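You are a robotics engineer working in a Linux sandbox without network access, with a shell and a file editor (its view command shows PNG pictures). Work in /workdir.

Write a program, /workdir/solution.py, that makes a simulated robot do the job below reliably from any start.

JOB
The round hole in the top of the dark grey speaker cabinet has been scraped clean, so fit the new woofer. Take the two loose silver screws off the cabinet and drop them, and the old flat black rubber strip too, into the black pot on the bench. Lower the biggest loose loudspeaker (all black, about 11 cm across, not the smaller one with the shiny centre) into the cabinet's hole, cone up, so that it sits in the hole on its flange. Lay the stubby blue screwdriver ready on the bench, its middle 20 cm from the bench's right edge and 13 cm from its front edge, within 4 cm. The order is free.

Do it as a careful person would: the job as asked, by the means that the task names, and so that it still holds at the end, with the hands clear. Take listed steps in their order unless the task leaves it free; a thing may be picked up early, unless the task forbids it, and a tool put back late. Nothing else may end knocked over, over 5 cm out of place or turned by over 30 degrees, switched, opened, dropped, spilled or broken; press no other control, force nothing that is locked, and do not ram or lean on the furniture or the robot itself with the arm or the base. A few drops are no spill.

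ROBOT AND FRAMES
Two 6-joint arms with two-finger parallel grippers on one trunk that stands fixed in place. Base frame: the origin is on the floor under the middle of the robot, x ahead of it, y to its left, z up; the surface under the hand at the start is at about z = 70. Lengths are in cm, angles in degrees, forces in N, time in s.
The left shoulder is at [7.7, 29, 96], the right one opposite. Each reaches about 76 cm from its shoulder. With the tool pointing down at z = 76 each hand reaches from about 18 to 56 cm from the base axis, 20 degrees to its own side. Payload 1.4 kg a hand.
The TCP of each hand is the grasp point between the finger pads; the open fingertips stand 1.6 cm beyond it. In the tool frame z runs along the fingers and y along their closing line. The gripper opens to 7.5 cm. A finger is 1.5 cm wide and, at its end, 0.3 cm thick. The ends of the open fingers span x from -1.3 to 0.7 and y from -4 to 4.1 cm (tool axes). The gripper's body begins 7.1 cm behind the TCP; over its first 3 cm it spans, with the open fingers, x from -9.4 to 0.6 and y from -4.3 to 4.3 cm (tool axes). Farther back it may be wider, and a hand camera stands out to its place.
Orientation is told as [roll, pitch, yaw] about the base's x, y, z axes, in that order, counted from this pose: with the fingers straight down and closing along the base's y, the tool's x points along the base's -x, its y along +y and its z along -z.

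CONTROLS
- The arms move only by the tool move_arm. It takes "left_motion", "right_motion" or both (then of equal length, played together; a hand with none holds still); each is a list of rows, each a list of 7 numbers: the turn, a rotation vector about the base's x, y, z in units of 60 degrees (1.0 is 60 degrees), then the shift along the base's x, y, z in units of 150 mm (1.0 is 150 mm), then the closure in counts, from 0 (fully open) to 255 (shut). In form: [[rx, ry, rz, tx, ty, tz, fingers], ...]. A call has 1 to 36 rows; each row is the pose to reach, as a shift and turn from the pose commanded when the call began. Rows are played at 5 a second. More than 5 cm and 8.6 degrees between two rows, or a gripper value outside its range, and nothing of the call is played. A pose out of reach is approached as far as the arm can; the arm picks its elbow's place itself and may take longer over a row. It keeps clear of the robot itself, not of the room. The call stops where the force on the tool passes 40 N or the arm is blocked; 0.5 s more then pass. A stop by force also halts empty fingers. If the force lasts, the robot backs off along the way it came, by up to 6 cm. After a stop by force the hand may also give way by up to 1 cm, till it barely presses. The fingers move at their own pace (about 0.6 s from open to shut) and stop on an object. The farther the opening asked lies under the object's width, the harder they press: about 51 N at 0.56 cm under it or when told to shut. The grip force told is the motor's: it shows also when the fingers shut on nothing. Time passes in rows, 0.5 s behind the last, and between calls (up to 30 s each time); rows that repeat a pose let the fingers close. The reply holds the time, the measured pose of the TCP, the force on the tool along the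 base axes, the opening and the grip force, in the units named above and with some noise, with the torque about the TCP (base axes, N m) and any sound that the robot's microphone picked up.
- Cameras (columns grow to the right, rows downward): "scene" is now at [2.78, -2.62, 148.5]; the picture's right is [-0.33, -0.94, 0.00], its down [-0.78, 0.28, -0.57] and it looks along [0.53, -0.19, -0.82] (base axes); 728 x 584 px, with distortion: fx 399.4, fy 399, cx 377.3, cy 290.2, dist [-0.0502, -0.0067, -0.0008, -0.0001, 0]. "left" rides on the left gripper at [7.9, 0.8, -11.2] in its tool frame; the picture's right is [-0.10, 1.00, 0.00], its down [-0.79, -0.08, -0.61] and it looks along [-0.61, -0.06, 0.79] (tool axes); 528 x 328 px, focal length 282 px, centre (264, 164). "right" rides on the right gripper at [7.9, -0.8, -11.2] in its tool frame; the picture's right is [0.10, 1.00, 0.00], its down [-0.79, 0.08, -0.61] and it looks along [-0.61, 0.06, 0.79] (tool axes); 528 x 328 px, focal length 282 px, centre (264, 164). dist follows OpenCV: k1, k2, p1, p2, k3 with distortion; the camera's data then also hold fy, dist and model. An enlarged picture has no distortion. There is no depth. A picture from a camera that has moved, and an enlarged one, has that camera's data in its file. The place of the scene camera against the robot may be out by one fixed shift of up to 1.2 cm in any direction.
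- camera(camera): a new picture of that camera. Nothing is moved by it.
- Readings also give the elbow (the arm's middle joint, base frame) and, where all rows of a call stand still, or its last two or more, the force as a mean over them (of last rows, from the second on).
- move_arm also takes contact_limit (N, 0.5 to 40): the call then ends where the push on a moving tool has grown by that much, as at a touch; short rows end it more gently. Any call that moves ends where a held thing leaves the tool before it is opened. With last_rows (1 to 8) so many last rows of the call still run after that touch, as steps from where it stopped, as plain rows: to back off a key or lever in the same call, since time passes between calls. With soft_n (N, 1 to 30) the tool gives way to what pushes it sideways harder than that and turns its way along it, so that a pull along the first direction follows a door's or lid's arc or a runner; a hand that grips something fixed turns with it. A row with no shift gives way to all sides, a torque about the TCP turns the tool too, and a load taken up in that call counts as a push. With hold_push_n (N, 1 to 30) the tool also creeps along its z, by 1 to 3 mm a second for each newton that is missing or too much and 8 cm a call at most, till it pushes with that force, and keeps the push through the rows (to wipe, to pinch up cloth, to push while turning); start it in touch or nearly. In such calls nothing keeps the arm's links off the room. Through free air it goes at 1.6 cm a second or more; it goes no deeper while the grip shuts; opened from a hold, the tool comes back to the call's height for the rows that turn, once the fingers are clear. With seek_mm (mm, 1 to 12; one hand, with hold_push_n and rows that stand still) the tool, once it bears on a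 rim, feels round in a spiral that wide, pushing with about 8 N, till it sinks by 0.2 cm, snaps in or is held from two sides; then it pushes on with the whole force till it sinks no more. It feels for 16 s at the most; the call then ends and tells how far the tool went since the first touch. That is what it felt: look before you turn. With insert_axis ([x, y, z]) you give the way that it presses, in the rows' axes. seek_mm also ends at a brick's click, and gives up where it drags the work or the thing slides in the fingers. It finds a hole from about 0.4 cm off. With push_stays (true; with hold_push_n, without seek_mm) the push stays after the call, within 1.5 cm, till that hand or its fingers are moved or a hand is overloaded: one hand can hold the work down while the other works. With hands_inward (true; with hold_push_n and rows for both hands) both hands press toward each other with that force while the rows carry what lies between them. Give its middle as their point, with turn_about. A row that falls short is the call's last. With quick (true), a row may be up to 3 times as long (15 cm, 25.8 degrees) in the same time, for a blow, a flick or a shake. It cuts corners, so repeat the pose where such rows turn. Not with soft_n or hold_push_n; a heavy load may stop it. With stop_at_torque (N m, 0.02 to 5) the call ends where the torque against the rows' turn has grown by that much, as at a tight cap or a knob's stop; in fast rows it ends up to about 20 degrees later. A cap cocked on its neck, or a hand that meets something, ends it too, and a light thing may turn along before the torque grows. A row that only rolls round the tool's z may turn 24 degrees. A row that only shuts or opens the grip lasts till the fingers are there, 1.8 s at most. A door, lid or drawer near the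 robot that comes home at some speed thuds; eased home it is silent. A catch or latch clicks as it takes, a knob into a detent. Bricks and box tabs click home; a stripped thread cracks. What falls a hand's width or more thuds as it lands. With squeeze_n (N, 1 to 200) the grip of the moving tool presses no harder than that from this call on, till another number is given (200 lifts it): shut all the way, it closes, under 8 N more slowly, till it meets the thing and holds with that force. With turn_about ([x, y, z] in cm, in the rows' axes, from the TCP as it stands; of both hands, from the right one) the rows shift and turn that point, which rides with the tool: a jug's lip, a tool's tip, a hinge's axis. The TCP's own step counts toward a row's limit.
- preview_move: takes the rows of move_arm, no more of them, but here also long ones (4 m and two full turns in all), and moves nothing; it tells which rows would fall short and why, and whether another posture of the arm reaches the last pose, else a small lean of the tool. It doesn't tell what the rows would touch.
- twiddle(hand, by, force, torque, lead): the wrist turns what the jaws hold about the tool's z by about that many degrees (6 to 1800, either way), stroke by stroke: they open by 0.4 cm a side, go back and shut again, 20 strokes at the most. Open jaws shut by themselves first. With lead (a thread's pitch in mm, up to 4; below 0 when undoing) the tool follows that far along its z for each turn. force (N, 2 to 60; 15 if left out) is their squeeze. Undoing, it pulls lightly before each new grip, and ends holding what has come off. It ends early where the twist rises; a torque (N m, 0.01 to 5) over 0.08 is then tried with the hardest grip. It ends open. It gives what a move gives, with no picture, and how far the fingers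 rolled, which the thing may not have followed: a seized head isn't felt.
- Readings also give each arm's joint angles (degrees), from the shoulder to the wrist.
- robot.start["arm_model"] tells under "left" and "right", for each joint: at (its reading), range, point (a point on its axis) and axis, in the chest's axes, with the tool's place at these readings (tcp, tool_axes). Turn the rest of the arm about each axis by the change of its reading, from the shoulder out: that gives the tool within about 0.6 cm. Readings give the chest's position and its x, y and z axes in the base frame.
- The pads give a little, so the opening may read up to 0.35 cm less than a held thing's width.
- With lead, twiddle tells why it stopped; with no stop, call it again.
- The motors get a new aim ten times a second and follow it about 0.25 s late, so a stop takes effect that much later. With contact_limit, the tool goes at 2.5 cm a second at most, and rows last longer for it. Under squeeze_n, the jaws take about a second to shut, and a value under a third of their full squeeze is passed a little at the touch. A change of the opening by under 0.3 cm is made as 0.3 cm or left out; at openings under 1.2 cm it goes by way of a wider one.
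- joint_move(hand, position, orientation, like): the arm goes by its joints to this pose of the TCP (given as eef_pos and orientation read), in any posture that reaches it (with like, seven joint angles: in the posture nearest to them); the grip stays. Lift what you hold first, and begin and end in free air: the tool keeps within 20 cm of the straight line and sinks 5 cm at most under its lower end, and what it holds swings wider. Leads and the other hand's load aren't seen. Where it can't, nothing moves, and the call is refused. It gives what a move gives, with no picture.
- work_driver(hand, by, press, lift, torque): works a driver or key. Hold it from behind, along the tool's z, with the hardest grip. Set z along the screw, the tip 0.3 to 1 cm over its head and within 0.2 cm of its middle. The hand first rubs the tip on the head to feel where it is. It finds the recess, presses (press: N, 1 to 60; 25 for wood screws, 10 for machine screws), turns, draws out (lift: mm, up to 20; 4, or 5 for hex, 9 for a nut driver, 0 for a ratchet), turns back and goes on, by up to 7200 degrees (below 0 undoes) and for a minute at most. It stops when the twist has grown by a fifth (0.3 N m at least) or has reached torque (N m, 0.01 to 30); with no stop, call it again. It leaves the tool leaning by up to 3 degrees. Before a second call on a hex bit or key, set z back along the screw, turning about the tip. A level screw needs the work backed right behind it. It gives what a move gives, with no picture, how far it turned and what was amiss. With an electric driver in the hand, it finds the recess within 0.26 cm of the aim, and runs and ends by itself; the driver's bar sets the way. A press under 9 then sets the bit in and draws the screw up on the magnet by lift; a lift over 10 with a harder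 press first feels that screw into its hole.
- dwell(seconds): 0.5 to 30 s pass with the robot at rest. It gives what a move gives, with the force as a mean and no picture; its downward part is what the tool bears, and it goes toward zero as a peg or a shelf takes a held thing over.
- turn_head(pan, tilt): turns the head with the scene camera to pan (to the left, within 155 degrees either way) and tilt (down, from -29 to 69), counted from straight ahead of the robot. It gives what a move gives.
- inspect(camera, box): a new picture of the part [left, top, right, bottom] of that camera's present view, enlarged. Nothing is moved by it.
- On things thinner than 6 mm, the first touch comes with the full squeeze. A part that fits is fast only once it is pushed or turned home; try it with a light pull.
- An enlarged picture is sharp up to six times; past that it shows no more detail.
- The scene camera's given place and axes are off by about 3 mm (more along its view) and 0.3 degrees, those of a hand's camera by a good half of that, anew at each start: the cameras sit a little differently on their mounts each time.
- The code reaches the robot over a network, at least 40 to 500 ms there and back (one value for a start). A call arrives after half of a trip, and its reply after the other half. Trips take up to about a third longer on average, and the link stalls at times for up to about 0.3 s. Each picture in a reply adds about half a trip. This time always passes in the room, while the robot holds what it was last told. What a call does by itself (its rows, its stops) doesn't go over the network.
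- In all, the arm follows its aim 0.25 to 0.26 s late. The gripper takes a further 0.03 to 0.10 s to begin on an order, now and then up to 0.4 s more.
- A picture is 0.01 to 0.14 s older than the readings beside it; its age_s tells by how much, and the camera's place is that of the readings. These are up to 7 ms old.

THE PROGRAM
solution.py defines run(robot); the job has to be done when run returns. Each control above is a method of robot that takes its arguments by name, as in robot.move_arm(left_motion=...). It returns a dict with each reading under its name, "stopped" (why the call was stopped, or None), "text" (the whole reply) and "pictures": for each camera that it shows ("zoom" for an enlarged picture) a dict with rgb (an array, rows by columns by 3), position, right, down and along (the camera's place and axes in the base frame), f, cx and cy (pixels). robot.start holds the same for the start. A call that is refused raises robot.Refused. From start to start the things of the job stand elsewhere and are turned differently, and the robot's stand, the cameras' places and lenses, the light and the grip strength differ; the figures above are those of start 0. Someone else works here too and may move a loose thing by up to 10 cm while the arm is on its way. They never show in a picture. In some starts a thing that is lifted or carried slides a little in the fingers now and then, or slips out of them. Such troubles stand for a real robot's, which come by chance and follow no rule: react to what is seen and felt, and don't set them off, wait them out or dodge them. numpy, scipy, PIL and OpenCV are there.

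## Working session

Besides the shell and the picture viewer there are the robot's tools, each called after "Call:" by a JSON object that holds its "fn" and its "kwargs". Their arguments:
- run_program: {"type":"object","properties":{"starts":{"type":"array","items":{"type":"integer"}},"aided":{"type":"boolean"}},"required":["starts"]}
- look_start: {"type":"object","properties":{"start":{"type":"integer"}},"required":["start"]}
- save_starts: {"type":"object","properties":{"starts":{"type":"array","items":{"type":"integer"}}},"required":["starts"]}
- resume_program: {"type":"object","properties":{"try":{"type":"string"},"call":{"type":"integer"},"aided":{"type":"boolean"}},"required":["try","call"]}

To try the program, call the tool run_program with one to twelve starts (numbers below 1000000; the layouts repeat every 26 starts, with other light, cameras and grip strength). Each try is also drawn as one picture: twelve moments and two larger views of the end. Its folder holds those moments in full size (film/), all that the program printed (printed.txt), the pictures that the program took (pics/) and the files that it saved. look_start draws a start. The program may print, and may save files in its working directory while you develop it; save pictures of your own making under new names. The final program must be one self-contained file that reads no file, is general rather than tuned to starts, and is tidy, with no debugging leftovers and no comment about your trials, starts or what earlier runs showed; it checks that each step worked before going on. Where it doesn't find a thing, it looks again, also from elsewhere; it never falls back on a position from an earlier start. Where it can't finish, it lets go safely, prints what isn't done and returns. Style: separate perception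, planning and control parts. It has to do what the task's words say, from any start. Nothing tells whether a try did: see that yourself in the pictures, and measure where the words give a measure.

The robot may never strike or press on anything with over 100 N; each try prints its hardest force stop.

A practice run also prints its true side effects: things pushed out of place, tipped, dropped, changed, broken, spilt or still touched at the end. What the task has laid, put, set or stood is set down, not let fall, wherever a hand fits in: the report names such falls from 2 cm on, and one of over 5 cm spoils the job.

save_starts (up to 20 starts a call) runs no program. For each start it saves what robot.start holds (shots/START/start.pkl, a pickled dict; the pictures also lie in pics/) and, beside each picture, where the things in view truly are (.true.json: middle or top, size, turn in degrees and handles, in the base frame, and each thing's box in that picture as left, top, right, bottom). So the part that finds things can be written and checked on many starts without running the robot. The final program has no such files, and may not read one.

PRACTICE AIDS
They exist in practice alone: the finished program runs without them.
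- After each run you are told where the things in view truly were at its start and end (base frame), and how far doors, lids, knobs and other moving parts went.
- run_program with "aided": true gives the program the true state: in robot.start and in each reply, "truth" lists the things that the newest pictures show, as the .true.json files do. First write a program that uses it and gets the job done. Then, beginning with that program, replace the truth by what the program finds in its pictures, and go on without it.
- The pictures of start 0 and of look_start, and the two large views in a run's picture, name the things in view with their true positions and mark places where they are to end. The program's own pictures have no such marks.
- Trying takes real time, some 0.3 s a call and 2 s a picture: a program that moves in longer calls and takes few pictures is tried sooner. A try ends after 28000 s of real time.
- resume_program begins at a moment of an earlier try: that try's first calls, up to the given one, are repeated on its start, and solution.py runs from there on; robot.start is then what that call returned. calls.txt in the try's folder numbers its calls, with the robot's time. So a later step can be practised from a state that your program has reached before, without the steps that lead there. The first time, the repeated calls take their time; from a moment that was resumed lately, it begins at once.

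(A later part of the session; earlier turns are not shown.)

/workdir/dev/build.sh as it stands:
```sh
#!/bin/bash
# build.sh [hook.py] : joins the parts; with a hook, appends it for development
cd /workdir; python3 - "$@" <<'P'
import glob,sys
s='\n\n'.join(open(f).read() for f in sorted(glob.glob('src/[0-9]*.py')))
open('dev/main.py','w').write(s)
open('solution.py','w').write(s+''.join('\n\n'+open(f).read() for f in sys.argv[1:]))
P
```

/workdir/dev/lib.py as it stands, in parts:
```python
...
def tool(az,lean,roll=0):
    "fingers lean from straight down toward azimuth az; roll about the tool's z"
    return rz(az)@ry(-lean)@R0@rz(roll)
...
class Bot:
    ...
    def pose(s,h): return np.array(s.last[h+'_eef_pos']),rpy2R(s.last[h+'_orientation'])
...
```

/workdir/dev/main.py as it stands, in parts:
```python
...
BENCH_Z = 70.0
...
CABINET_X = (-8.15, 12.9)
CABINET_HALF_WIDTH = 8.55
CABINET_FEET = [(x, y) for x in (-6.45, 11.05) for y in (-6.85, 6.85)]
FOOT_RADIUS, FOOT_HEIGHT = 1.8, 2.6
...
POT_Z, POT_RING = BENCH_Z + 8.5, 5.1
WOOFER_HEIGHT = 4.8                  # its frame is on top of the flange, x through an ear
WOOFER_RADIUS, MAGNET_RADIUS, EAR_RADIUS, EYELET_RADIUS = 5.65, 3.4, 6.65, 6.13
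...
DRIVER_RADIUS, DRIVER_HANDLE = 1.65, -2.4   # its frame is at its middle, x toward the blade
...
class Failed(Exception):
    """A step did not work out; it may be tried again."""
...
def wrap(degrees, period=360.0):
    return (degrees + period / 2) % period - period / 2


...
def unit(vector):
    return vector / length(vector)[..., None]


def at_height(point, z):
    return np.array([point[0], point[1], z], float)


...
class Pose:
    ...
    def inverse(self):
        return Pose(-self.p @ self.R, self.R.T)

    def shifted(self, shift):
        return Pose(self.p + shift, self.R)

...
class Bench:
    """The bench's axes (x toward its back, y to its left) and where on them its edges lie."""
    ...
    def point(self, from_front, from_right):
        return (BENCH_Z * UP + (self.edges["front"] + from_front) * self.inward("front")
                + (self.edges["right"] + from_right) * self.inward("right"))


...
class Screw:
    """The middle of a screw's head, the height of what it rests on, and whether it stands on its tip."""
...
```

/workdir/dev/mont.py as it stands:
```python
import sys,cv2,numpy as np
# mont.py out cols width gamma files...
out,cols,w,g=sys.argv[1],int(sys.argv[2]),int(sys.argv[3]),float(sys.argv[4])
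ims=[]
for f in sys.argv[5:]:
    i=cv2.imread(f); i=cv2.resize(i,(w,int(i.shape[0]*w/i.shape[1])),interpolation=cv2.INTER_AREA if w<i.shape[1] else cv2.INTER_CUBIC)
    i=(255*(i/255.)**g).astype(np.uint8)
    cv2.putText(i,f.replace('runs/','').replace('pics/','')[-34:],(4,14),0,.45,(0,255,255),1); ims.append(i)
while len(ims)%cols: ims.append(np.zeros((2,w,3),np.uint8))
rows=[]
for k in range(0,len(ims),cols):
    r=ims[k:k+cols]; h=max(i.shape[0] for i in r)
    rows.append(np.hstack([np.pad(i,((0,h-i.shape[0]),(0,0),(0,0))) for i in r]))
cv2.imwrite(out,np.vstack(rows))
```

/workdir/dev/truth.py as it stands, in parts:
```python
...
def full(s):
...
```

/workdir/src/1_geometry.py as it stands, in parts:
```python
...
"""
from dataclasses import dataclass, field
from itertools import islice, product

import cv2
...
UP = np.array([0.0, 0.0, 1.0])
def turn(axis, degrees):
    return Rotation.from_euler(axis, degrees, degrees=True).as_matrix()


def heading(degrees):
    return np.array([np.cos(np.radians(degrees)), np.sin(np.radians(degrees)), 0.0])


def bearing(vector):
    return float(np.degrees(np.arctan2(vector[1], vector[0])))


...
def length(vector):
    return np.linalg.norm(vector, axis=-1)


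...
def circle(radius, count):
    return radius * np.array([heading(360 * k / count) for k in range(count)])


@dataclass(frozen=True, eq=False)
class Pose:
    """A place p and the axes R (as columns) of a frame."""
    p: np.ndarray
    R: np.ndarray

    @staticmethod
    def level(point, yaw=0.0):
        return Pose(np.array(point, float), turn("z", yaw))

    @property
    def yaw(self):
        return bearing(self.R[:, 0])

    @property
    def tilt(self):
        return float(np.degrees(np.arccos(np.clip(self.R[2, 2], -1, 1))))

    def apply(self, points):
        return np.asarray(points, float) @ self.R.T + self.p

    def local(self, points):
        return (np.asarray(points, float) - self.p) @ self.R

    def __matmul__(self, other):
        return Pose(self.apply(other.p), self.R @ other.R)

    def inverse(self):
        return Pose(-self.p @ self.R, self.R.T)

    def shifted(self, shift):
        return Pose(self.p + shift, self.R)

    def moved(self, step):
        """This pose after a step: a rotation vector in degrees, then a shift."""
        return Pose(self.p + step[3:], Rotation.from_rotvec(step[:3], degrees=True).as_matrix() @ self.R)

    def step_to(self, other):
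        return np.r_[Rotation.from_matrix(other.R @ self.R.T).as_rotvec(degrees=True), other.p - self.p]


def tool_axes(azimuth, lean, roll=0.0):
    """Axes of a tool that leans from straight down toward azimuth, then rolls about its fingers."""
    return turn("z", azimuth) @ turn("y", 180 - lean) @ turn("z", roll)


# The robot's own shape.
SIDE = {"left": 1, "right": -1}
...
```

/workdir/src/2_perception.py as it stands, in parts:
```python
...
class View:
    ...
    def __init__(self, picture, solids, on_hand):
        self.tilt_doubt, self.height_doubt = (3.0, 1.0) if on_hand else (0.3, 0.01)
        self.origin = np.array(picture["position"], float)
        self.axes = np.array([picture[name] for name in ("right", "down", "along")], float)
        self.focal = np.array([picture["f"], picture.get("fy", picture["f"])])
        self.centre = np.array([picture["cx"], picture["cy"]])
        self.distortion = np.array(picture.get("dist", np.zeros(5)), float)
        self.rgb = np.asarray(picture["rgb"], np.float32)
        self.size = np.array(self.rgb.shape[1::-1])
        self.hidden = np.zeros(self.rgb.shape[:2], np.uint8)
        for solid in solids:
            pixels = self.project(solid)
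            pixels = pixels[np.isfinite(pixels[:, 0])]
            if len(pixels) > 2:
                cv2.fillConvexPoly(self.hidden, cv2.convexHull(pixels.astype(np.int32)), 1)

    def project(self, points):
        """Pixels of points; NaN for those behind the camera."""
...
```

View /workdir/pics/m.png

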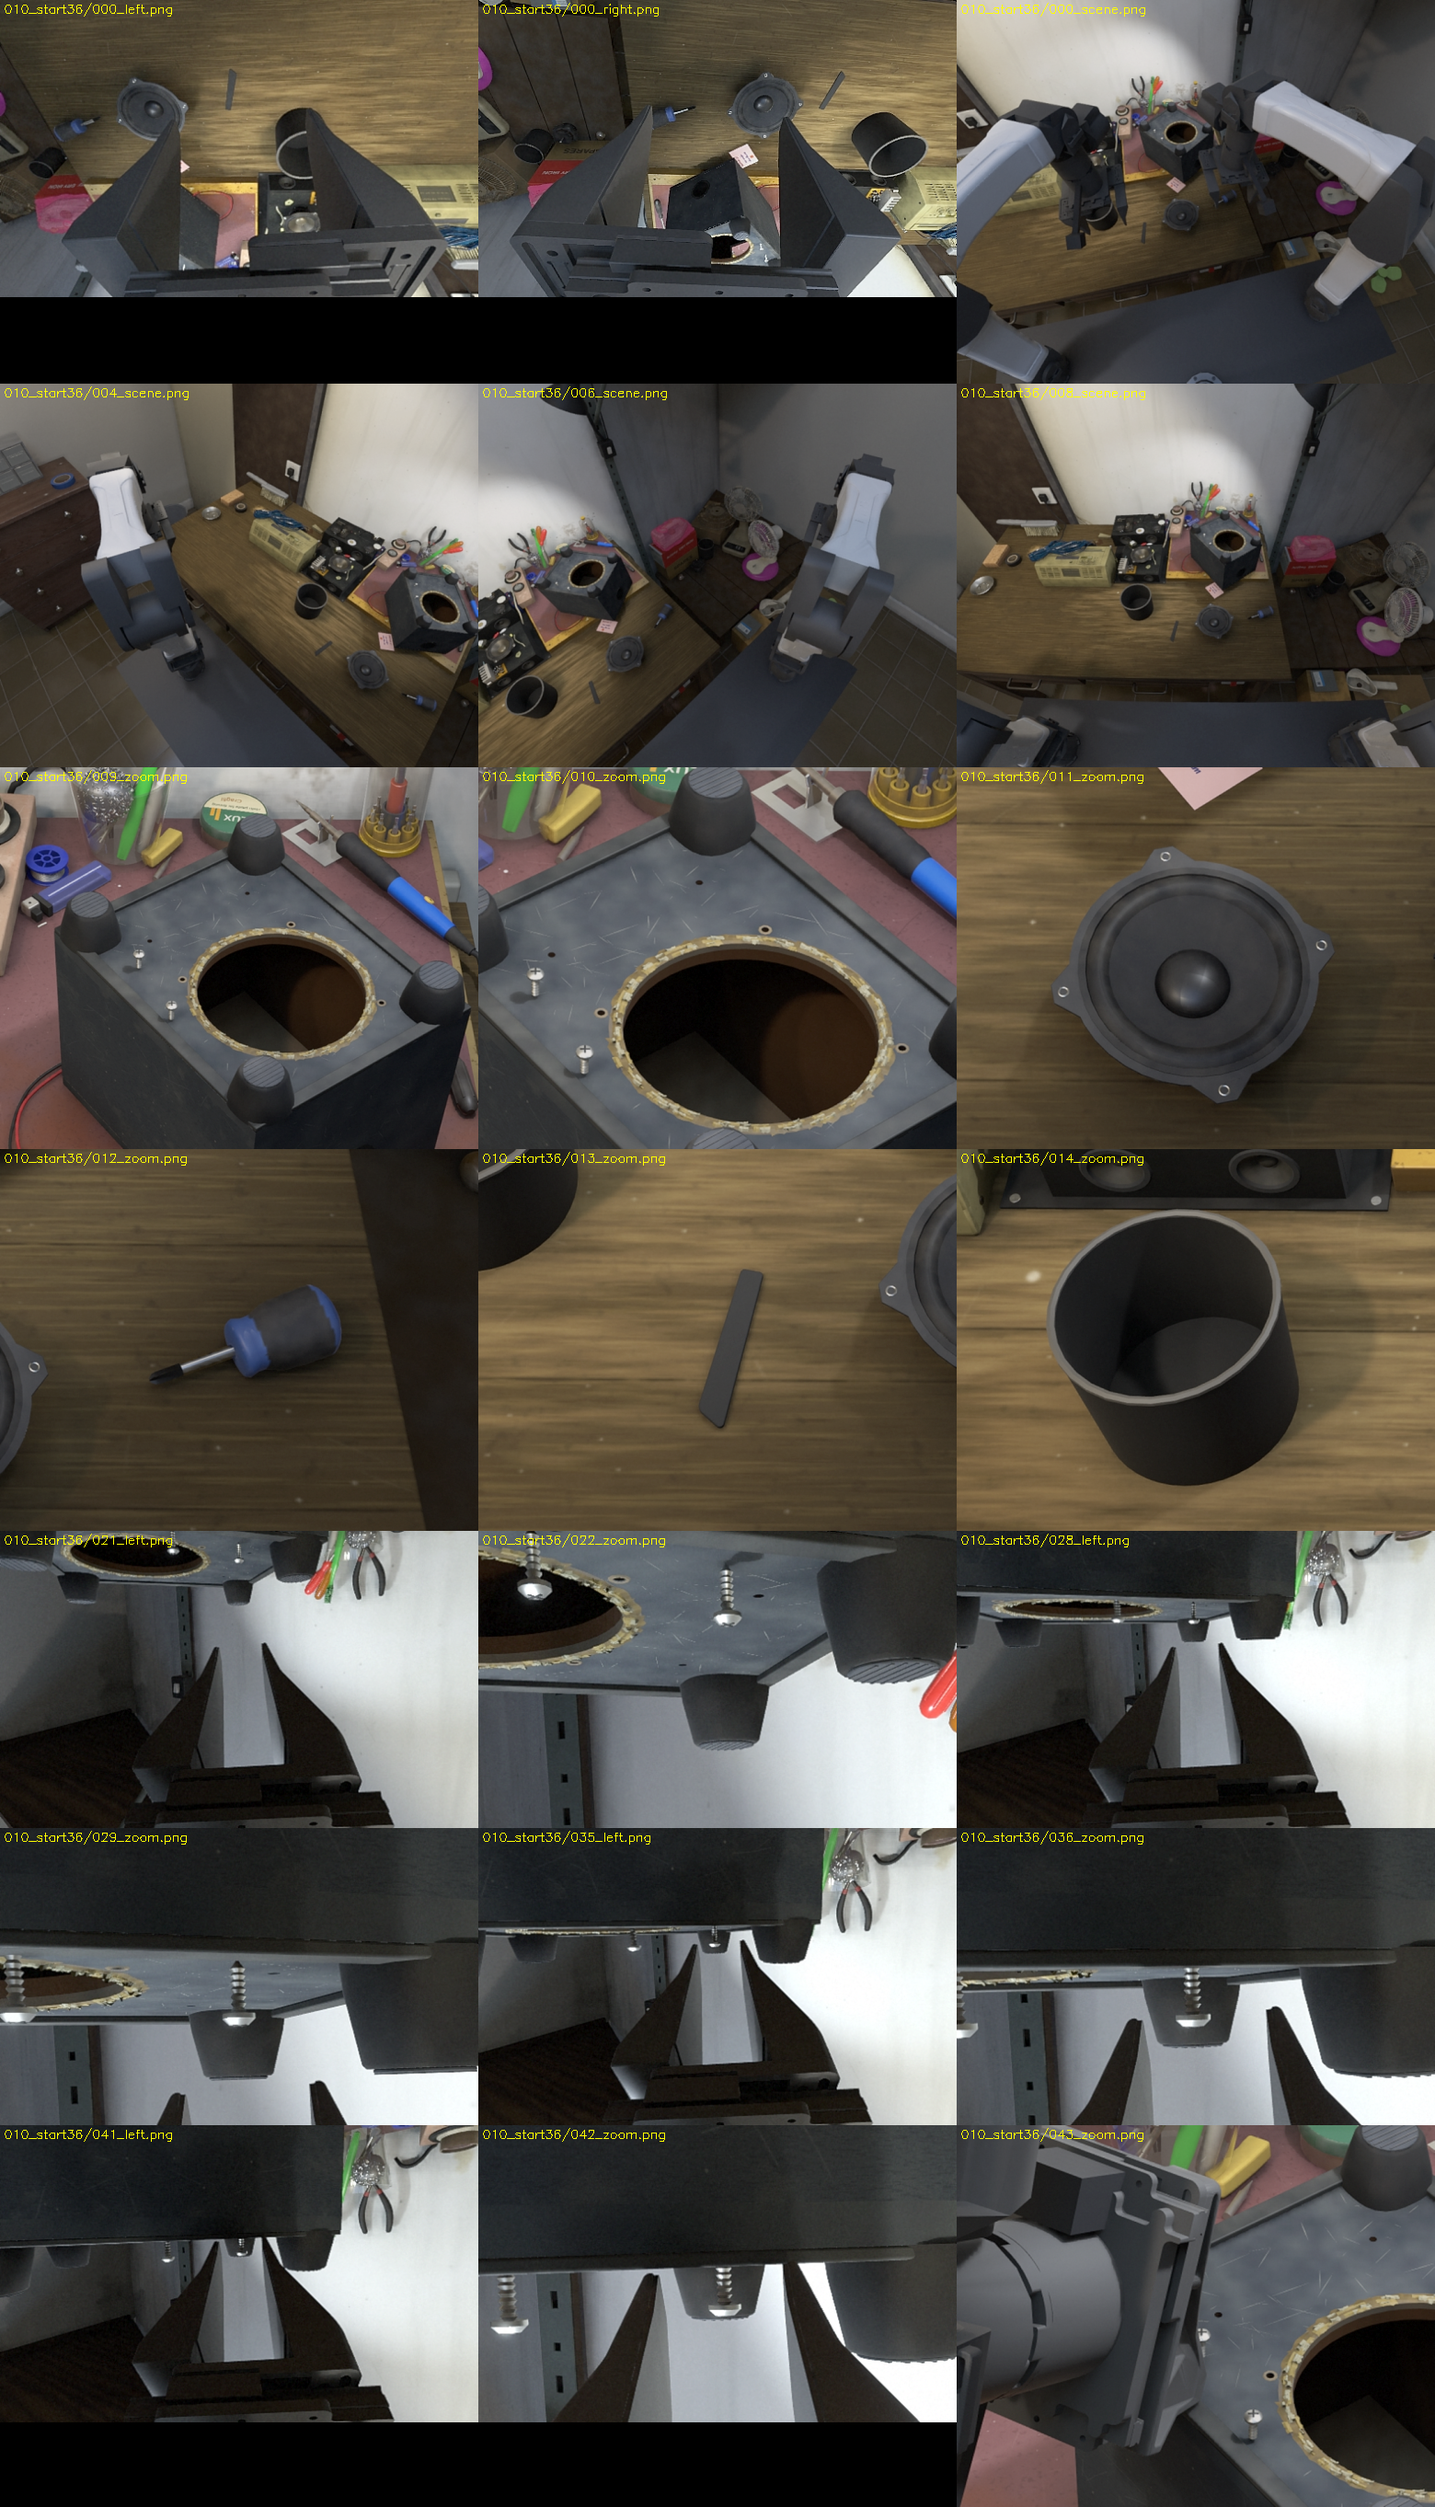

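```bash
cd /workdir; python3 - <<'P'
s=open('src/1_geometry.py').read()
i=s.index("# The robot's own shape.")
s=s[:i]+'''@dataclass(frozen=True, eq=False)
class Block:
    """An upright box whose top is centred on frame, widened all round by radius."""
    frame: Pose
    half_size: tuple = (0.0, 0.0)
    radius: float = 0.0
    depth: float = 200.0

    def distance(self, points):
        local = self.frame.local(points)
        beyond = abs(local[..., :2]) - self.half_size
        aside = length(beyond.clip(0)) + beyond.max(-1).clip(max=0) - self.radius
        above = np.maximum(local[..., 2], -self.depth - local[..., 2])
        return np.hypot(aside.clip(0), above.clip(0)) + np.maximum(aside, above).clip(max=0)


# --------------------------------------------------------------------------
# The robot's shape and kinematics. A solid is a pair (points, radius): their
# hull, thickened by the radius. A posture is the six joint angles: swing,
# shoulder, elbow, wrist pitch, wrist yaw, roll.
# --------------------------------------------------------------------------

SIDE = {"left": 1, "right": -1}
PLATE = Block(Pose.level((5.0, 0.0, 90.0)), (11.0, 40.0), depth=3.0)     # the arms stand on it
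PLATE_TOP = PLATE.frame.apply(np.array(list(product((-11, 11), (-40, 40), (0,)))))
JOINT_LIMITS = np.array([(-148, 148), (-88, 118), (14, 175), (-88, 88), (-88, 88), (-118, 118)], float)
SHOULDER_OFFSET, UPPER_ARM, FOREARM, FOREARM_CRANK, WRIST_LINK = 2.0, 26.4, 25.22, 13.76, 7.4
WRIST = np.array([-4.4, 0.0, -16.63])      # these three in the tool frame
CAMERA = np.array([7.9, 0.0, -11.2])
FINGERTIP = np.array([0.0, 0.0, 1.6])
GRIPPER_BODY = np.array(list(product(np.linspace(-9.4, 0.6, 5), (-4.5, 0, 4.5), (-7.1, -10.0))))


def shoulder(hand):
    return np.array([6.0, 30.0 * SIDE[hand], 96.0])


def posture(hand, pose):
    """The posture for a tool pose; out of reach, the elbow comes out beyond its limit."""
    wrist = pose.apply(WRIST) - shoulder(hand)
    swing = bearing(wrist)
    pitch, yaw, roll = Rotation.from_matrix(turn("z", -swing) @ pose.R @ turn("y", -90)).as_euler("YZX")
    out = length(wrist[:2]) - SHOULDER_OFFSET - WRIST_LINK * np.cos(pitch)
    up = wrist[2] + WRIST_LINK * np.sin(pitch)
    bend = np.arccos(np.clip((out ** 2 + up ** 2 - UPPER_ARM ** 2 - FOREARM ** 2) / (2 * UPPER_ARM * FOREARM), -1, 1))
    lift = np.arctan2(out, up) - np.arctan2(FOREARM * np.sin(bend), UPPER_ARM + FOREARM * np.cos(bend))
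    return (np.degrees([0, lift, bend, pitch - lift - bend, yaw, roll])
            + (swing, 0, FOREARM_CRANK, 90 - FOREARM_CRANK, 0, 0))


def skeleton(hand, angles):
    """The places of the joints in a posture, and the tool's pose."""
    swing, lift, elbow, pitch, yaw, roll = angles
    slopes = np.radians([90, lift, lift + elbow - FOREARM_CRANK, lift + elbow + pitch])[:, None]
    links = np.c_[[SHOULDER_OFFSET, UPPER_ARM, FOREARM, WRIST_LINK]]
    joints = shoulder(hand) + np.cumsum(links * (np.sin(slopes) * heading(swing) + np.cos(slopes) * UP), 0)
    axes = (turn("z", swing) @ turn("YZX", (lift + elbow + pitch - 90, yaw, roll)) @ turn("y", 90))
    return joints, Pose(joints[-1] - axes @ WRIST, axes)


@lru_cache
def finger_points(gap, side):
    """Points on the edges of one wedge-shaped finger, in the tool frame."""
    points = []
    for z in (1.6, 0.8, 0.0, -0.8, -2.0, -3.4, -4.8, -6.2):
        thickness = np.interp(-z, (-1.6, 0.8, 6.2), (0.3, 0.7, 2.6))
        for x, y in product(np.linspace(0.6, z - 2.0, 3), (0, thickness)):
            points.append((x, side * (gap / 2 + y), z))
    return np.array(points)


def finger_solids(tool, gap):
    return [(tool.apply(finger_points(gap, side)), 0.1) for side in (-1, 1)]


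def arm_solids(joints, tool):
    """The gripper's body, the camera, the gripper's motor, the wrist and the forearm."""
    return [(tool.apply(GRIPPER_BODY), 0.2),
            (tool.apply([CAMERA, CAMERA - (4, 0, 1)]), 2.2),
            (tool.apply([WRIST + (0, 0, 4.5)]), 3.2),
            (np.linspace(joints[2], joints[3], 3), 4.3),
            (np.linspace(joints[1], joints[2], 6), 4.0)]
'''
s=s.replace("from dataclasses import dataclass, field\n","from dataclasses import dataclass, field\nfrom functools import lru_cache\n")
open('src/1_geometry.py','w').write(s)
s=open('src/2_perception.py').read()
s=s.replace('''        for solid in solids:
            pixels = self.project(solid)
            pixels = pixels[np.isfinite(pixels[:, 0])]
            if len(pixels) > 2:
                cv2.fillConvexPoly(self.hidden, cv2.convexHull(pixels.astype(np.int32)), 1)
''','''        for points, radius in solids:
            pixels = self.project(points[:, None] + circle(radius, 8) @ self.axes).reshape(-1, 2)
            pixels = pixels[np.isfinite(pixels[:, 0])].clip(-30000, 30000)
            if len(pixels) > 2:
                cv2.fillConvexPoly(self.hidden, cv2.convexHull(pixels.astype(np.int32)), 1)
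''')
open('src/2_perception.py','w').write(s)
P
bash dev/build.sh; cat > /tmp/t.py <<'P'
import sys; sys.path.insert(0,'/workdir/dev')
from main import *; import lib
np.set_printoptions(precision=1,suppress=True,linewidth=170)
for h,p,a in (('left',[30,14,101],(0,0,0)),('right',[40,-5,76],(60,70,90)),('left',[15,52,104],(68,22,0)),('right',[15,-52,104],(-68,22,0))):
    P=Pose(np.array(p,float),tool_axes(*a)); q=posture(h,P); print(q,lib.aik(h,P.p,P.R)[0],P.step_to(skeleton(h,q)[1]))
P
python3 /tmp/t.py; python3 dev/mont.py pics/m.png 3 520 0.7 runs/006_start12/pics/0{17,21,25,30,33}_right.png runs/007_start12/pics/0{35,58,62}_right.png runs/007_start12/pics/059_left.png runs/007_start12/pics/*zoom.png; tail -32 runs/007_start12/printed.txt | cut -c1-260
```

```text
[-29.4  12.2  84.2  83.6   0.  -29.4] [29.4 12.2 84.2 83.6 90.  29.4] [-0. -0. -0.  0. -0.  0.]
[ 17.2  57.5 135.1 -76.2  39.7  72.4] [ 17.2  57.5 135.1 -76.2  50.3  72.4] [ 0.  0.  0. -0. -0. -0.]
[ 67.7 -16.5 105.   69.4   0.1  -0.3] [-67.7 -16.5 105.   69.4  90.1   0.3] [-0.  0.  0. -0. -0.  0.]
[-67.7 -16.5 105.   69.4  -0.1   0.3] [-67.7 -16.5 105.   69.4  90.1   0.3] [ 0.  0. -0.  0.  0.  0.]
go[40.29 -4.93 87.74] right t 37.4 [39.79, -5.39, 86.27] [59.2, 1.9, -44.4] F [2.9, 0.2, -8.9] T [-0.11, 0.03, -0.05] gap 0.19 52.1 q [22.3, 20.0, 0.0, 145.1, -42.0, 69.2, 79.2] 
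   W [42.1, -2.3, 79.8] 96.0 34 in tool [ 0.3  -3.61  6.6 ]
go[ 44 -12  96] right t 40.0 [45.09, -11.06, 95.55] [87.5, 1.4, -48.7] F [-2.8, 0.9, -3.5] T [-0.3, 0.25, -0.09] gap 0.19 52.6 q [9.0, 24.9, 0.0, 147.0, -79.0, 57.6, 89.9] 
   W [49.6, -6.3, 91.8] 87.0 6 in tool [ 0.51 -3.48  6.69]
go[ 63.38 -12.64  93.8 ] right t 46.9 [63.25, -12.41, 93.13] [90.3, 0.2, -52.5] F [-7.5, -0.6, -1.3] T [-0.16, 0.11, -0.06] gap 0.19 52.1 q [4.9, 52.6, 0.0, 100.2, -63.1, 57.4, 90.4] 
   W [68.3, -7.8, 89.6] 83.0 3 in tool [ 0.57 -3.57  6.79]
go[ 63.75 -13.31  94.33] right t 48.3 [63.8, -13.03, 93.27] [89.5, 0.2, -54.1] F [3.1, 0.1, -9.3] T [-0.16, 0.13, -0.02] gap 0.19 52.2 q [4.5, 52.1, 0.0, 99.8, -61.4, 58.5, 89.9] 
   W [68.8, -8.4, 89.4] 82.0 4 in tool [ 0.81 -3.81  6.8 ]
go[ 63.8  -13.33  91.67] right t 49.9 [63.88, -13.49, 92.92] [90.2, -0.1, -54.5] F [-2.3, 0.2, -1.3] T [-0.22, 0.37, -0.03] gap 0.19 52.3 q [4.0, 53.0, 0.0, 99.8, -63.0, 58.4, 90.0] 
   W [69.0, -9.0, 89.3] 81.0 3 in tool [ 0.69 -3.64  6.76]
go[ 63.68 -13.19  89.92] right t 52.1 [63.73, -13.33, 92.4] [94.1, -1.6, -53.5] F [-5.3, -0.2, 1.8] T [-0.11, 0.26, -0.01] gap 0.19 51.8 q [3.9, 56.8, 0.0, 98.5, -70.1, 57.4, 91.0] 
   W [69.1, -8.9, 89.4] 82.0 1 in tool [ 0.45 -3.48  6.72]
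go[ 63.43 -13.13  88.6 ] right t 54.5 [63.6, -13.26, 92.11] [95.6, -2.0, -53.6] F [-3.2, -1.2, 3.0] T [0.14, 0.11, 0.02] gap 0.19 51.8 q [4.0, 58.2, 0.0, 98.4, -73.2, 57.6, 91.5] 
   W [69.1, -8.9, 89.5] 82.0 3 in tool [ 0.34 -3.27  6.73]
go[ 63.3  -13.06  87.71] right t 57.1 [63.62, -13.24, 91.71] [96.6, -1.8, -53.6] F [-5.9, -3.7, 6.7] T [0.24, 0.19, 0.18] gap 0.19 52.1 q [4.1, 59.8, 0.0, 97.7, -75.2, 57.8, 92.3] 
   W [69.1, -8.9, 89.5] 82.0 5 in tool [ 0.31 -2.99  6.69]
go[ 63.62 -13.24  91.71] right t 58.8 [63.68, -13.22, 89.52] [93.8, -1.5, -54.3] F [-0.9, -1.4, 1.5] T [-0.02, 0.3, -0.03] gap 1.34 0.0 q [4.3, 61.3, 0.0, 97.7, -73.5, 58.5, 90.8] 
   W [71.3, -10.5, 84.8] 85.0 0 in tool [-2.11 -5.28  7.44]
go[ 59.63 -16.16  89.52] right t 62.2 [59.41, -15.79, 86.49] [89.2, -0.1, -54.8] F [3.0, 0.8, -2.3] T [0.06, -0.01, -0.07] gap 1.38 0.0 q [1.4, 58.5, 0.0, 110.8, -78.2, 56.2, 89.3] 
   W [71.3, -10.5, 84.8] 85.0 0 in tool [-2.53 -1.52 12.79]
```

View /workdir/pics/m.png

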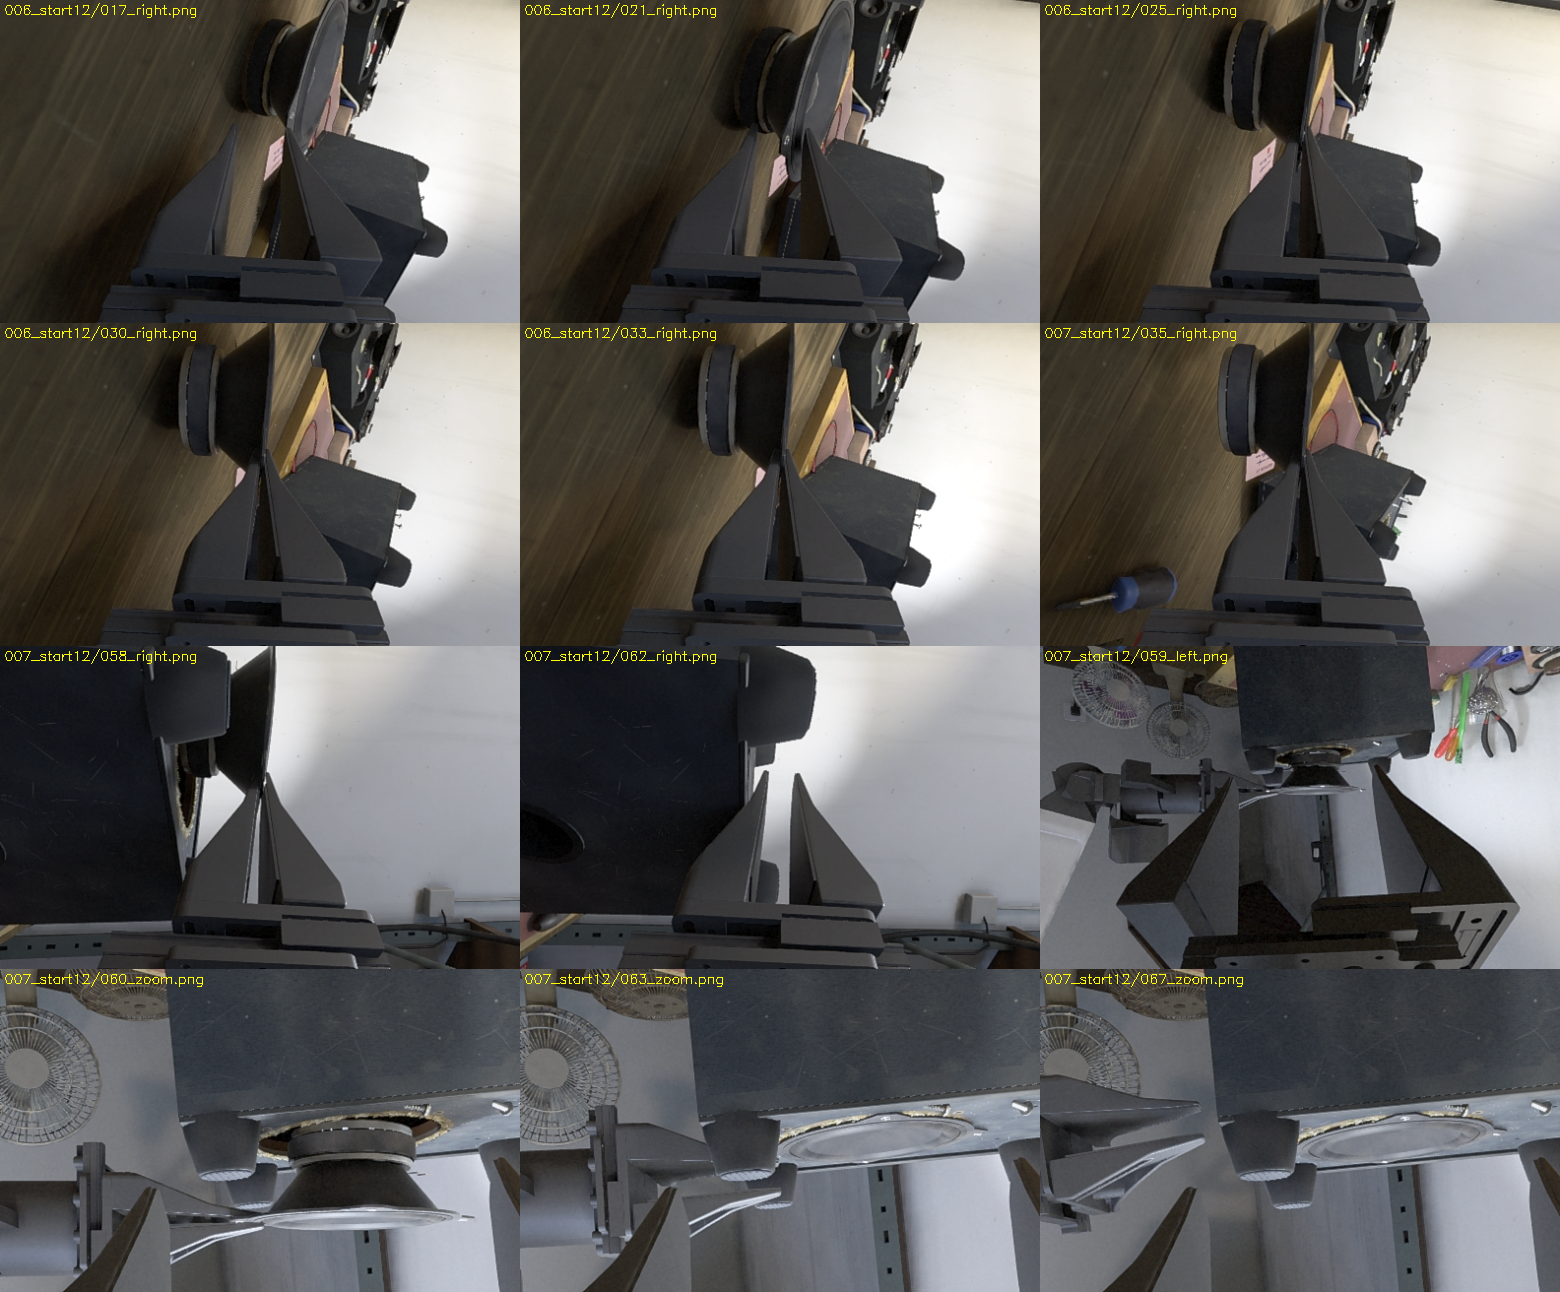

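```bash
cd /workdir; cat > src/3_planning.py <<'P'
# --------------------------------------------------------------------------
# Planning: from poses of things to poses and paths of a hand
# --------------------------------------------------------------------------

SCREW_GAP, STRIP_GAP, WOOFER_GAP, DRIVER_GAP = 2.8, 3.2, 2.8, 6.5
FINGER_CORNER = np.array([0.6, 0.0, 1.6])    # the lowest point of leaning fingers
CLEAR_SIGHT = turn("y", -19) @ UP            # from the hand's camera past the fingertips
WOOFER_SOLIDS = [(circle(EAR_RADIUS, 12), 0.5), (circle(MAGNET_RADIUS, 8) - WOOFER_HEIGHT * UP, 0.5)]


@dataclass
class Scene:
    """The bench, and the poses of the things as last seen."""
    bench: Bench = None
    poses: dict = field(default_factory=dict)

    def blocks(self):
        shapes = {"pot": ((0, 0, 0), (0, 0), POT_RING + 0.2),
                  "woofer": ((0, 0, 0), (0, 0), EAR_RADIUS),
                  "screwdriver": ((0, 0, DRIVER_RADIUS), (3.1, 0), DRIVER_RADIUS),
                  "cabinet": ((np.mean(CABINET_X), 0, 0), (np.ptp(CABINET_X) / 2, CABINET_HALF_WIDTH), 0)}
        blocks = {name: Block(self.poses[name] @ Pose.level(top), half_size, radius)
                  for name, (top, half_size, radius) in shapes.items() if name in self.poses}
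        blocks["plate"] = PLATE
        blocks["trunk"] = Block(Pose.level((-2, 0, 170)), radius=8)
        blocks["bench"] = Block(Pose.level((0, 0, BENCH_Z)), radius=200)
        if "cabinet" in self.poses:
            cabinet = self.poses["cabinet"]
            for x, y in CABINET_FEET:
                blocks["foot", x, y] = Block(cabinet @ Pose.level((x, y, FOOT_HEIGHT)), radius=FOOT_RADIUS)
            back = at_height(cabinet.p + 42 * heading(self.bench.yaw), BENCH_Z + 10)
            blocks["back of the bench"] = Block(Pose.level(back, self.bench.yaw), (50, 100))
        return blocks


@dataclass
class Space:
    """The room that an arm has. Its fingers and load may come near the blocks named in touching."""
    hand: str
    blocks: dict
    gap: float
    touching: tuple = ()
    load: tuple = ()

    def clearance(self, angles):
        joints, tool = skeleton(self.hand, angles)
        fingers = finger_solids(tool, self.gap) + [(tool.apply(points), radius) for points, radius in self.load]
        least = np.inf
        for solids, ignored in ((arm_solids(joints, tool), ()), (fingers, self.touching)):
            points = np.vstack([points for points, _ in solids])
            radii = np.concatenate([np.full(len(points), radius) for points, radius in solids])
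            least = min([least] + [(block.distance(points) - radii).min()
                                   for name, block in self.blocks.items() if name not in ignored])
        return least

    def strain(self, *poses):
        """A cost that grows as the poses come near joint limits and obstacles; infinite beyond them."""
        postures = [posture(self.hand, pose) for pose in poses]
        margin = min(min((angles - JOINT_LIMITS[:, 0]).min(), (JOINT_LIMITS[:, 1] - angles).min())
                     for angles in postures)
        if margin < 2:
            return np.inf
        clearance = min(map(self.clearance, postures))
        return 10 / min(margin, 20) + 2 / min(clearance, 4) if clearance > 0.1 else np.inf

    def route(self, start, goal):
        """Tool poses from start to goal, straight in the joints or by way of one other posture."""
        ends = np.array([posture(self.hand, start), posture(self.hand, goal)])
        first, last = map(self.clearance, ends)
        detours = np.random.default_rng(0).normal(0, 1, (150, 6)) * np.linspace(0, 45, 150)[:, None] * (1, 1, 1, 1, 1, 0)
        best, least = None, np.inf
        for via in (ends.mean(0) + detours).clip(*(JOINT_LIMITS + (6, -6)).T):
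            cost = length(ends - via).sum() / 100
            if cost < least:
                postures = np.vstack([np.linspace(ends[0], via, 10)[:-1], np.linspace(via, ends[1], 10)])
                path = [skeleton(self.hand, angles)[1] for angles in postures]
                for angles, pose in zip(postures, path):
                    wanted = min(4.5, first + 0.3 * length(pose.p - start.p), last + 0.3 * length(pose.p - goal.p))
                    cost += max(wanted - self.clearance(angles), 0) ** 2 if cost < least else 0
                if cost < least:
                    best, least = path, cost
        return best[1:-1] + [goal]


def cheapest(options, what):
    """The plan of least cost among (cost, plan) pairs."""
    cost, plan = min(options, key=lambda option: option[0], default=(np.inf, None))
    if not np.isfinite(cost):
        raise Failed(f"no way to {what}")
    return plan


def tool_at(point, axes, tool_point=FINGERTIP):
    """The tool pose that brings one of its points to point."""
    return Pose(point - axes @ tool_point, axes)


def viewing(point, axes, distance):
    return tool_at(point, axes, CAMERA + distance * CLEAR_SIGHT)


def backed_off(pose, distance):
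    return pose.shifted(-distance * pose.R[:, 2])


def parking(hand):
    return Pose(np.array([15.0, 52.0 * SIDE[hand], 104.0]), tool_axes(68 * SIDE[hand], 22))


def facing(hand, point):
    return bearing(point - shoulder(hand))


def plan_overlook(scene, hand, point, azimuth, distance):
    """A pose from which the hand's camera looks at point as steeply as the arm allows."""
    space = Space(hand, scene.blocks(), SCREW_GAP)
    poses = {lean: viewing(point, tool_axes(azimuth, lean), distance) for lean in range(20, 65, 5)}
    return cheapest(((space.strain(pose) + lean / 20, pose) for lean, pose in poses.items()), "look closely")


def screw_grasp(screw, axes):
    """Fingers on both sides of the head, their corner just above the ground."""
    return tool_at(screw.head + 0.3 * at_height(axes[:, 2], 0) - (0.9 if screw.upright else 0) * UP, axes, FINGER_CORNER)


def plan_screw(scene, screw, others):
    """The hand and its axes for taking a screw."""
    blocks = scene.blocks() | {other: Block(Pose.level(other.head), radius=0.4) for other in others}

    def options():
        for hand, skew, lean in product(SIDE, range(-50, 51, 10), range(20, 71, 5)):
            grasp = screw_grasp(screw, tool_axes(facing(hand, screw.head) + skew, lean))
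            space = Space(hand, blocks, SCREW_GAP, ("cabinet", "bench"))
            yield space.strain(grasp, grasp.shifted(4 * UP)) + lean / 15 + abs(skew) / 100, (hand, grasp.R)

    return cheapest(options(), "reach the screw")


def plan_strip(scene, strip):
    """The hand and its pose in the strip's frame."""
    def options():
        for hand, end, lean, along in product(SIDE, (0, 180), range(-30, 31, 10), (-1.5, 0, 1.5)):
            grip = tool_at(np.array([along, 0, 0]), tool_axes(end, lean))
            grasp = strip @ grip
            space = Space(hand, scene.blocks(), STRIP_GAP, ("bench",))
            yield (space.strain(grasp, viewing(strip.p, grasp.R, 25)) + abs(lean + 10) / 30 + abs(along) / 2,
                   (hand, grip))

    return cheapest(options(), "reach the strip")


def over_pot(pot, axes):
    return tool_at(pot.p + 7 * UP - 6 * at_height(axes[:, 2], 0), axes)


def plan_drop(scene, hand, pot):
    """The tool's axes for letting something go in the pot's mouth."""
    def options():
        for skew, lean in product(range(-45, 46, 15), range(20, 51, 5)):
            axes = tool_axes(facing(hand, pot.p) + skew, lean)
            space = Space(hand, scene.blocks(), 2.0, ("pot",))
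            yield space.strain(over_pot(pot, axes), tool_at(pot.p - 2 * UP, axes)) + lean / 30 + abs(skew) / 100, axes

    return cheapest(options(), "reach the pot")


def ear_grip(ear, skew, lean, roll):
    """The tool in the woofer's frame, one finger above an ear and one below."""
    return tool_at(WOOFER_RADIUS * heading(ear) - 0.12 * UP, tool_axes(ear + 180 + skew, lean, roll), (-0.3, 0, 0.7))


def woofer_in_hand(roll):
    """The woofer in the tool's frame, once the fingers have drawn its flange flat between them."""
    return ear_grip(0, 0, 90, roll).inverse().shifted(0.35 * UP)


def woofer_load(roll):
    return tuple((woofer_in_hand(roll).apply(points), radius) for points, radius in WOOFER_SOLIDS)


def woofer_view(woofer, grasp, distance):
    """A pose behind and above the grasp from which the hand's camera sees the whole flange."""
    dip = Rotation.from_rotvec(30 * unit(np.cross(UP, grasp.R[:, 2])), degrees=True).as_matrix()
    return viewing(woofer.p, dip @ grasp.R, distance)


def seating_options(scene, hand, roll):
    cabinet = scene.poses["cabinet"]
    space = Space(hand, scene.blocks(), 1.0, ("cabinet", "woofer"))
    for azimuth, lean in product(range(-120, 121, 5), (80, 83, 86)):
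        seat = tool_at(cabinet.p + 0.9 * UP, tool_axes(azimuth, lean, roll), woofer_in_hand(roll).p)
        yield space.strain(seat, seat.shifted(10 * UP), backed_off(seat, 3)) + (86 - lean) / 10, seat


def plan_woofer(scene, woofer):
    """The hand, its roll and its pose in the woofer's frame, such that it can also seat the woofer."""
    def options():
        for hand, roll in product(SIDE, (-90, 90)):
            seating = min(cost for cost, _ in seating_options(scene, hand, roll))
            space = Space(hand, scene.blocks(), WOOFER_GAP, ("woofer",))
            for ear, skew, lean in product(range(0, 360, 90), range(-30, 31, 10), range(50, 81, 5)):
                grip = ear_grip(ear, skew, lean, roll)
                grasp = woofer @ grip
                strain = space.strain(grasp, backed_off(grasp, 3), woofer_view(woofer, grasp, 30))
                yield seating + strain + ((80 - lean) / 15) ** 2 + (skew / 22) ** 2, (hand, roll, grip)

    return cheapest(options(), "take the woofer to the cabinet")


def laying_options(scene, hand, grip, goal):
    space = Space(hand, scene.blocks(), DRIVER_GAP, ("bench", "screwdriver"))
    for yaw in range(0, 360, 15):
        pose = Pose.level(at_height(goal, BENCH_Z + DRIVER_RADIUS), yaw) @ grip
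        yield (space.strain(pose, pose.shifted(5 * UP)) + abs(wrap(yaw - scene.poses["screwdriver"].yaw)) / 400,
               pose)


def plan_screwdriver(scene, screwdriver, goal):
    """The hand and its pose in the screwdriver's frame, such that it can also lay it at goal."""
    def options():
        for hand, end, lean, cant in product(SIDE, (0, 180), range(-30, 31, 15), (-15, 0, 15)):
            grip = tool_at(np.array([DRIVER_HANDLE, 0, 0]), turn("x", cant) @ tool_axes(end, lean), (-0.3, 0, 0.7))
            grasp = screwdriver @ grip
            space = Space(hand, scene.blocks(), DRIVER_GAP, ("bench", "screwdriver"))
            cost = space.strain(grasp, viewing(screwdriver.p, grasp.R, 22)) + abs(lean) / 60 + abs(cant) / 20
            if np.isfinite(cost):
                yield cost + min(cost for cost, _ in laying_options(scene, hand, grip, goal)), (hand, grip)

    return cheapest(options(), "move the screwdriver")
P
bash dev/build.sh; cat > dev/t_plan.py <<'P'
import sys,time; sys.path.insert(0,'/workdir/dev')
import main
from main import *; from truth import full
np.set_printoptions(precision=0,suppress=True,linewidth=170)
last=[0]
def ch(options,what):
    c,p=min(options,key=lambda o:o[0]); last[0]=c
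    if not np.isfinite(c): raise Failed(what)
    return p
main.cheapest=ch
def azl(R): return f'{bearing(R[:,2]):.0f}/{np.degrees(np.arccos(-R[2,2])):.0f}'
def scene_of(F):
    sc=Scene(Bench(F['yaw']),dict(cabinet=Pose.level(F['hole'],36+F['yaw']),pot=Pose.level(at_height(F['pot'][0],POT_Z)),woofer=Pose.level(at_height(F['woofer'][0],74.8),F['woofer'][1]+45)))
    if F['driver']: sc.poses['screwdriver']=Pose.level(*F['driver'])
    return sc
if __name__=='__main__':
  for s in range(26):
    F=full(s); out=f'{s}'; t=time.time()
    if not F['pot'] or not F['woofer']: continue
    sc=scene_of(F)
    S=[Screw(at_height(p,88.2),86.9,True) for p in F['screws']]
    def tr(n,f):
        global out
        try: r=f(); out+=f' |{n} {r} c{last[0]:.1f}'
        except (Failed,TypeError,KeyError) as e: out+=f' |{n} FAIL {type(e).__name__}'
    def scr(i): h,R=plan_screw(sc,S[i],S[i+1:]); c=last[0]; d=plan_drop(sc,h,sc.poses['pot']); last[0]=c; return h[0]+azl(R)+('>'+azl(d) if i else '')
    def stp(): P=Pose.level(*F['strip']); h,g=plan_strip(sc,P); c=last[0]; d=plan_drop(sc,h,sc.poses['pot']); last[0]=c; return h[0]+azl((P@g).R)+'>'+azl(d)
    def wf():
        P=sc.poses['woofer']; h,r,g=plan_woofer(sc,P); c,seat=min(seating_options(sc,h,r),key=lambda o:o[0])
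        return f'{h[0]}{r} {azl((P@g).R)} sk{wrap(bearing(g.R[:,2]),90):.0f}>{azl(seat.R)} {c:.1f}'
    def dr(): P=sc.poses['screwdriver']; sc.poses.pop('woofer'); h,g=plan_screwdriver(sc,P,F['goal']); return h[0]+azl((P@g).R)
    tr('s',lambda:scr(0)); tr('s',lambda:scr(1)); tr('T',stp); tr('W',wf); tr('D',dr); print(out,round(time.time()-t))
P
python3 dev/t_plan.py
```

```text
0 |s r27/40 c4.0 |s r7/55>46/35 c6.7 |T l19/0>-17/20 c1.5 |W l-90 -87/70 sk-30>-55/86 1.0 c4.9 |D r82/0 c2.0 4
1 |s r29/30 c3.4 |s r59/45>57/45 c5.3 |T l72/20>-6/20 c1.6 |W l-90 -125/70 sk-10>-55/86 1.0 c3.0 |D r-45/0 c2.1 4
2 |s r-16/20 c2.5 |s r4/30>17/20 c4.4 |T r-92/10>17/20 c1.0 |W r-90 -66/65 sk0>-85/80 2.9 c5.6 |D r131/21 c3.5 2
3 |s l-26/40 c4.0 |s r11/60>51/40 c6.7 |T l-100/10>-12/20 c1.4 |W l-90 -100/75 sk10>-55/86 1.0 c2.8 |D r98/0 c2.0 3
4 |s l-24/50 c4.6 |s l9/65>-19/20 c7.1 |T l-105/10>-19/20 c1.0 |W l90 29/65 sk10>-70/86 1.0 c3.8 |D r89/0 c2.1 3
5 |s l-24/50 c4.6 |s l9/65>-2/20 c7.1 |T l142/10>-2/20 c1.0 |W l-90 -89/75 sk-10>-55/86 1.0 c2.8 |D r-63/0 c2.0 3
6 |s l-20/45 c4.3 |s l3/55>-4/20 c7.0 |T FAIL Failed |W l90 38/70 sk-10>-70/86 1.0 c3.3 |D r130/0 c2.0 3
7 |s r29/30 c3.4 |s r59/45>56/20 c5.3 |T l-10/0>-22/20 c3.3 |W l-90 -126/60 sk10>-55/86 1.0 c4.8 |D r-27/0 c2.2 3
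8 |s l-24/50 c4.6 |s l9/65>-1/20 c7.1 |T l-179/10>-1/20 c1.2 |W l-90 -90/75 sk-0>-55/86 1.0 c2.6 |D r25/15 c2.3 3
9 |s r27/40 c4.0 |s r7/55>52/40 c6.7 |T r26/20>52/40 c2.2 |W l-90 -61/60 sk-20>-55/86 1.0 c5.3 |D r99/0 c2.0 3
10 |s r25/50 c4.7 |s r5/65>50/50 c7.2 |T l-11/nan>-9/20 c1.5 |W l90 22/65 sk10>-70/86 1.0 c3.6 |D r109/0 c2.0 3
11 |s l-24/50 c4.6 |s l9/65>-9/20 c7.1 |T l92/30>-9/20 c2.5 |W l-90 -116/70 sk20>-55/86 1.0 c3.6 |D r28/0 c2.0 3
12 |s r25/50 c4.7 |s r5/65>47/45 c7.2 |T l128/10>-14/20 c1.2 |W l90 27/70 sk-20>-70/86 1.0 c3.6 |D r11/15 c2.3 2
13 |s r25/50 c4.7 |s r5/65>49/20 c7.2 |T l58/10>-24/20 c1.2 |W l-90 -79/70 sk-0>-55/86 1.0 c2.9 |D r37/15 c2.3 3
14 |s r27/40 c4.0 |s r7/55>53/45 c6.7 |T l80/10>-9/20 c1.0 |W l-90 -124/70 sk20>-55/86 1.0 c3.6 |D r108/0 c2.0 3
15 |s l-24/50 c4.6 |s l9/65>-8/20 c7.1 |T l-63/10>-8/20 c1.8 |W r-90 -27/70 sk-0>45/86 1.2 c3.0 |D r93/0 c2.0 3
16 |s r29/30 c3.4 |s r59/45>49/25 c5.3 |T l-64/20>-23/20 c2.2 |W r90 60/55 sk0>30/80 2.0 c7.9 |D r2/0 c2.3 3
17 |s l-24/50 c4.6 |s l9/65>-25/20 c7.1 |T l-24/20>-25/20 c2.3 |W r90 122/70 sk-20>30/86 1.2 c4.3 |D r76/0 c2.1 3
18 |s l-24/50 c4.6 |s l9/65>-6/20 c7.1 |T l41/20>-6/20 c1.8 |W l-90 -61/70 sk0>-55/86 1.0 c2.7 |D r107/0 c2.0 3
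19 |s l-24/50 c4.6 |s l9/65>-6/20 c7.1 |T l-10/20>-6/20 c2.3 |W r90 69/65 sk10>30/86 1.2 c4.2 |D r-23/0 c2.0 4
20 |s l-26/40 c4.0 |s r11/60>50/45 c6.7 |T l-105/30>-12/20 c3.1 |W l-90 -59/65 sk-10>-55/86 1.0 c3.8 |D r21/15 c2.3 3
21 |s l-26/40 c4.0 |s FAIL Failed |T l72/10>-0/20 c1.0 |W l-90 -68/70 sk-10>-55/86 1.0 c3.1 |D r81/0 c2.0 3
23 |s r27/40 c4.0 |s r7/55>46/30 c6.7 |T l-120/10>-20/20 c1.0 |W l90 30/60 sk20>-70/86 1.0 c5.5 |D r-47/15 c2.4 5
24 |s l-24/50 c4.6 |s l9/65>-1/20 c7.1 |T l160/10>-1/20 c1.3 |W l-90 -123/60 sk-0>-55/86 1.0 c4.3 |D r98/0 c2.0 3
25 |s l-26/40 c4.0 |s r11/60>53/30 c6.7 |T l-72/10>-16/20 c1.1 |W l90 26/65 sk-0>-70/86 1.0 c3.6 |D r107/0 c2.0 3/workdir/dev/t_plan.py:11: RuntimeWarning: invalid value encountered in arccos
  def azl(R): return f'{bearing(R[:,2]):.0f}/{np.degrees(np.arccos(-R[2,2])):.0f}'
```

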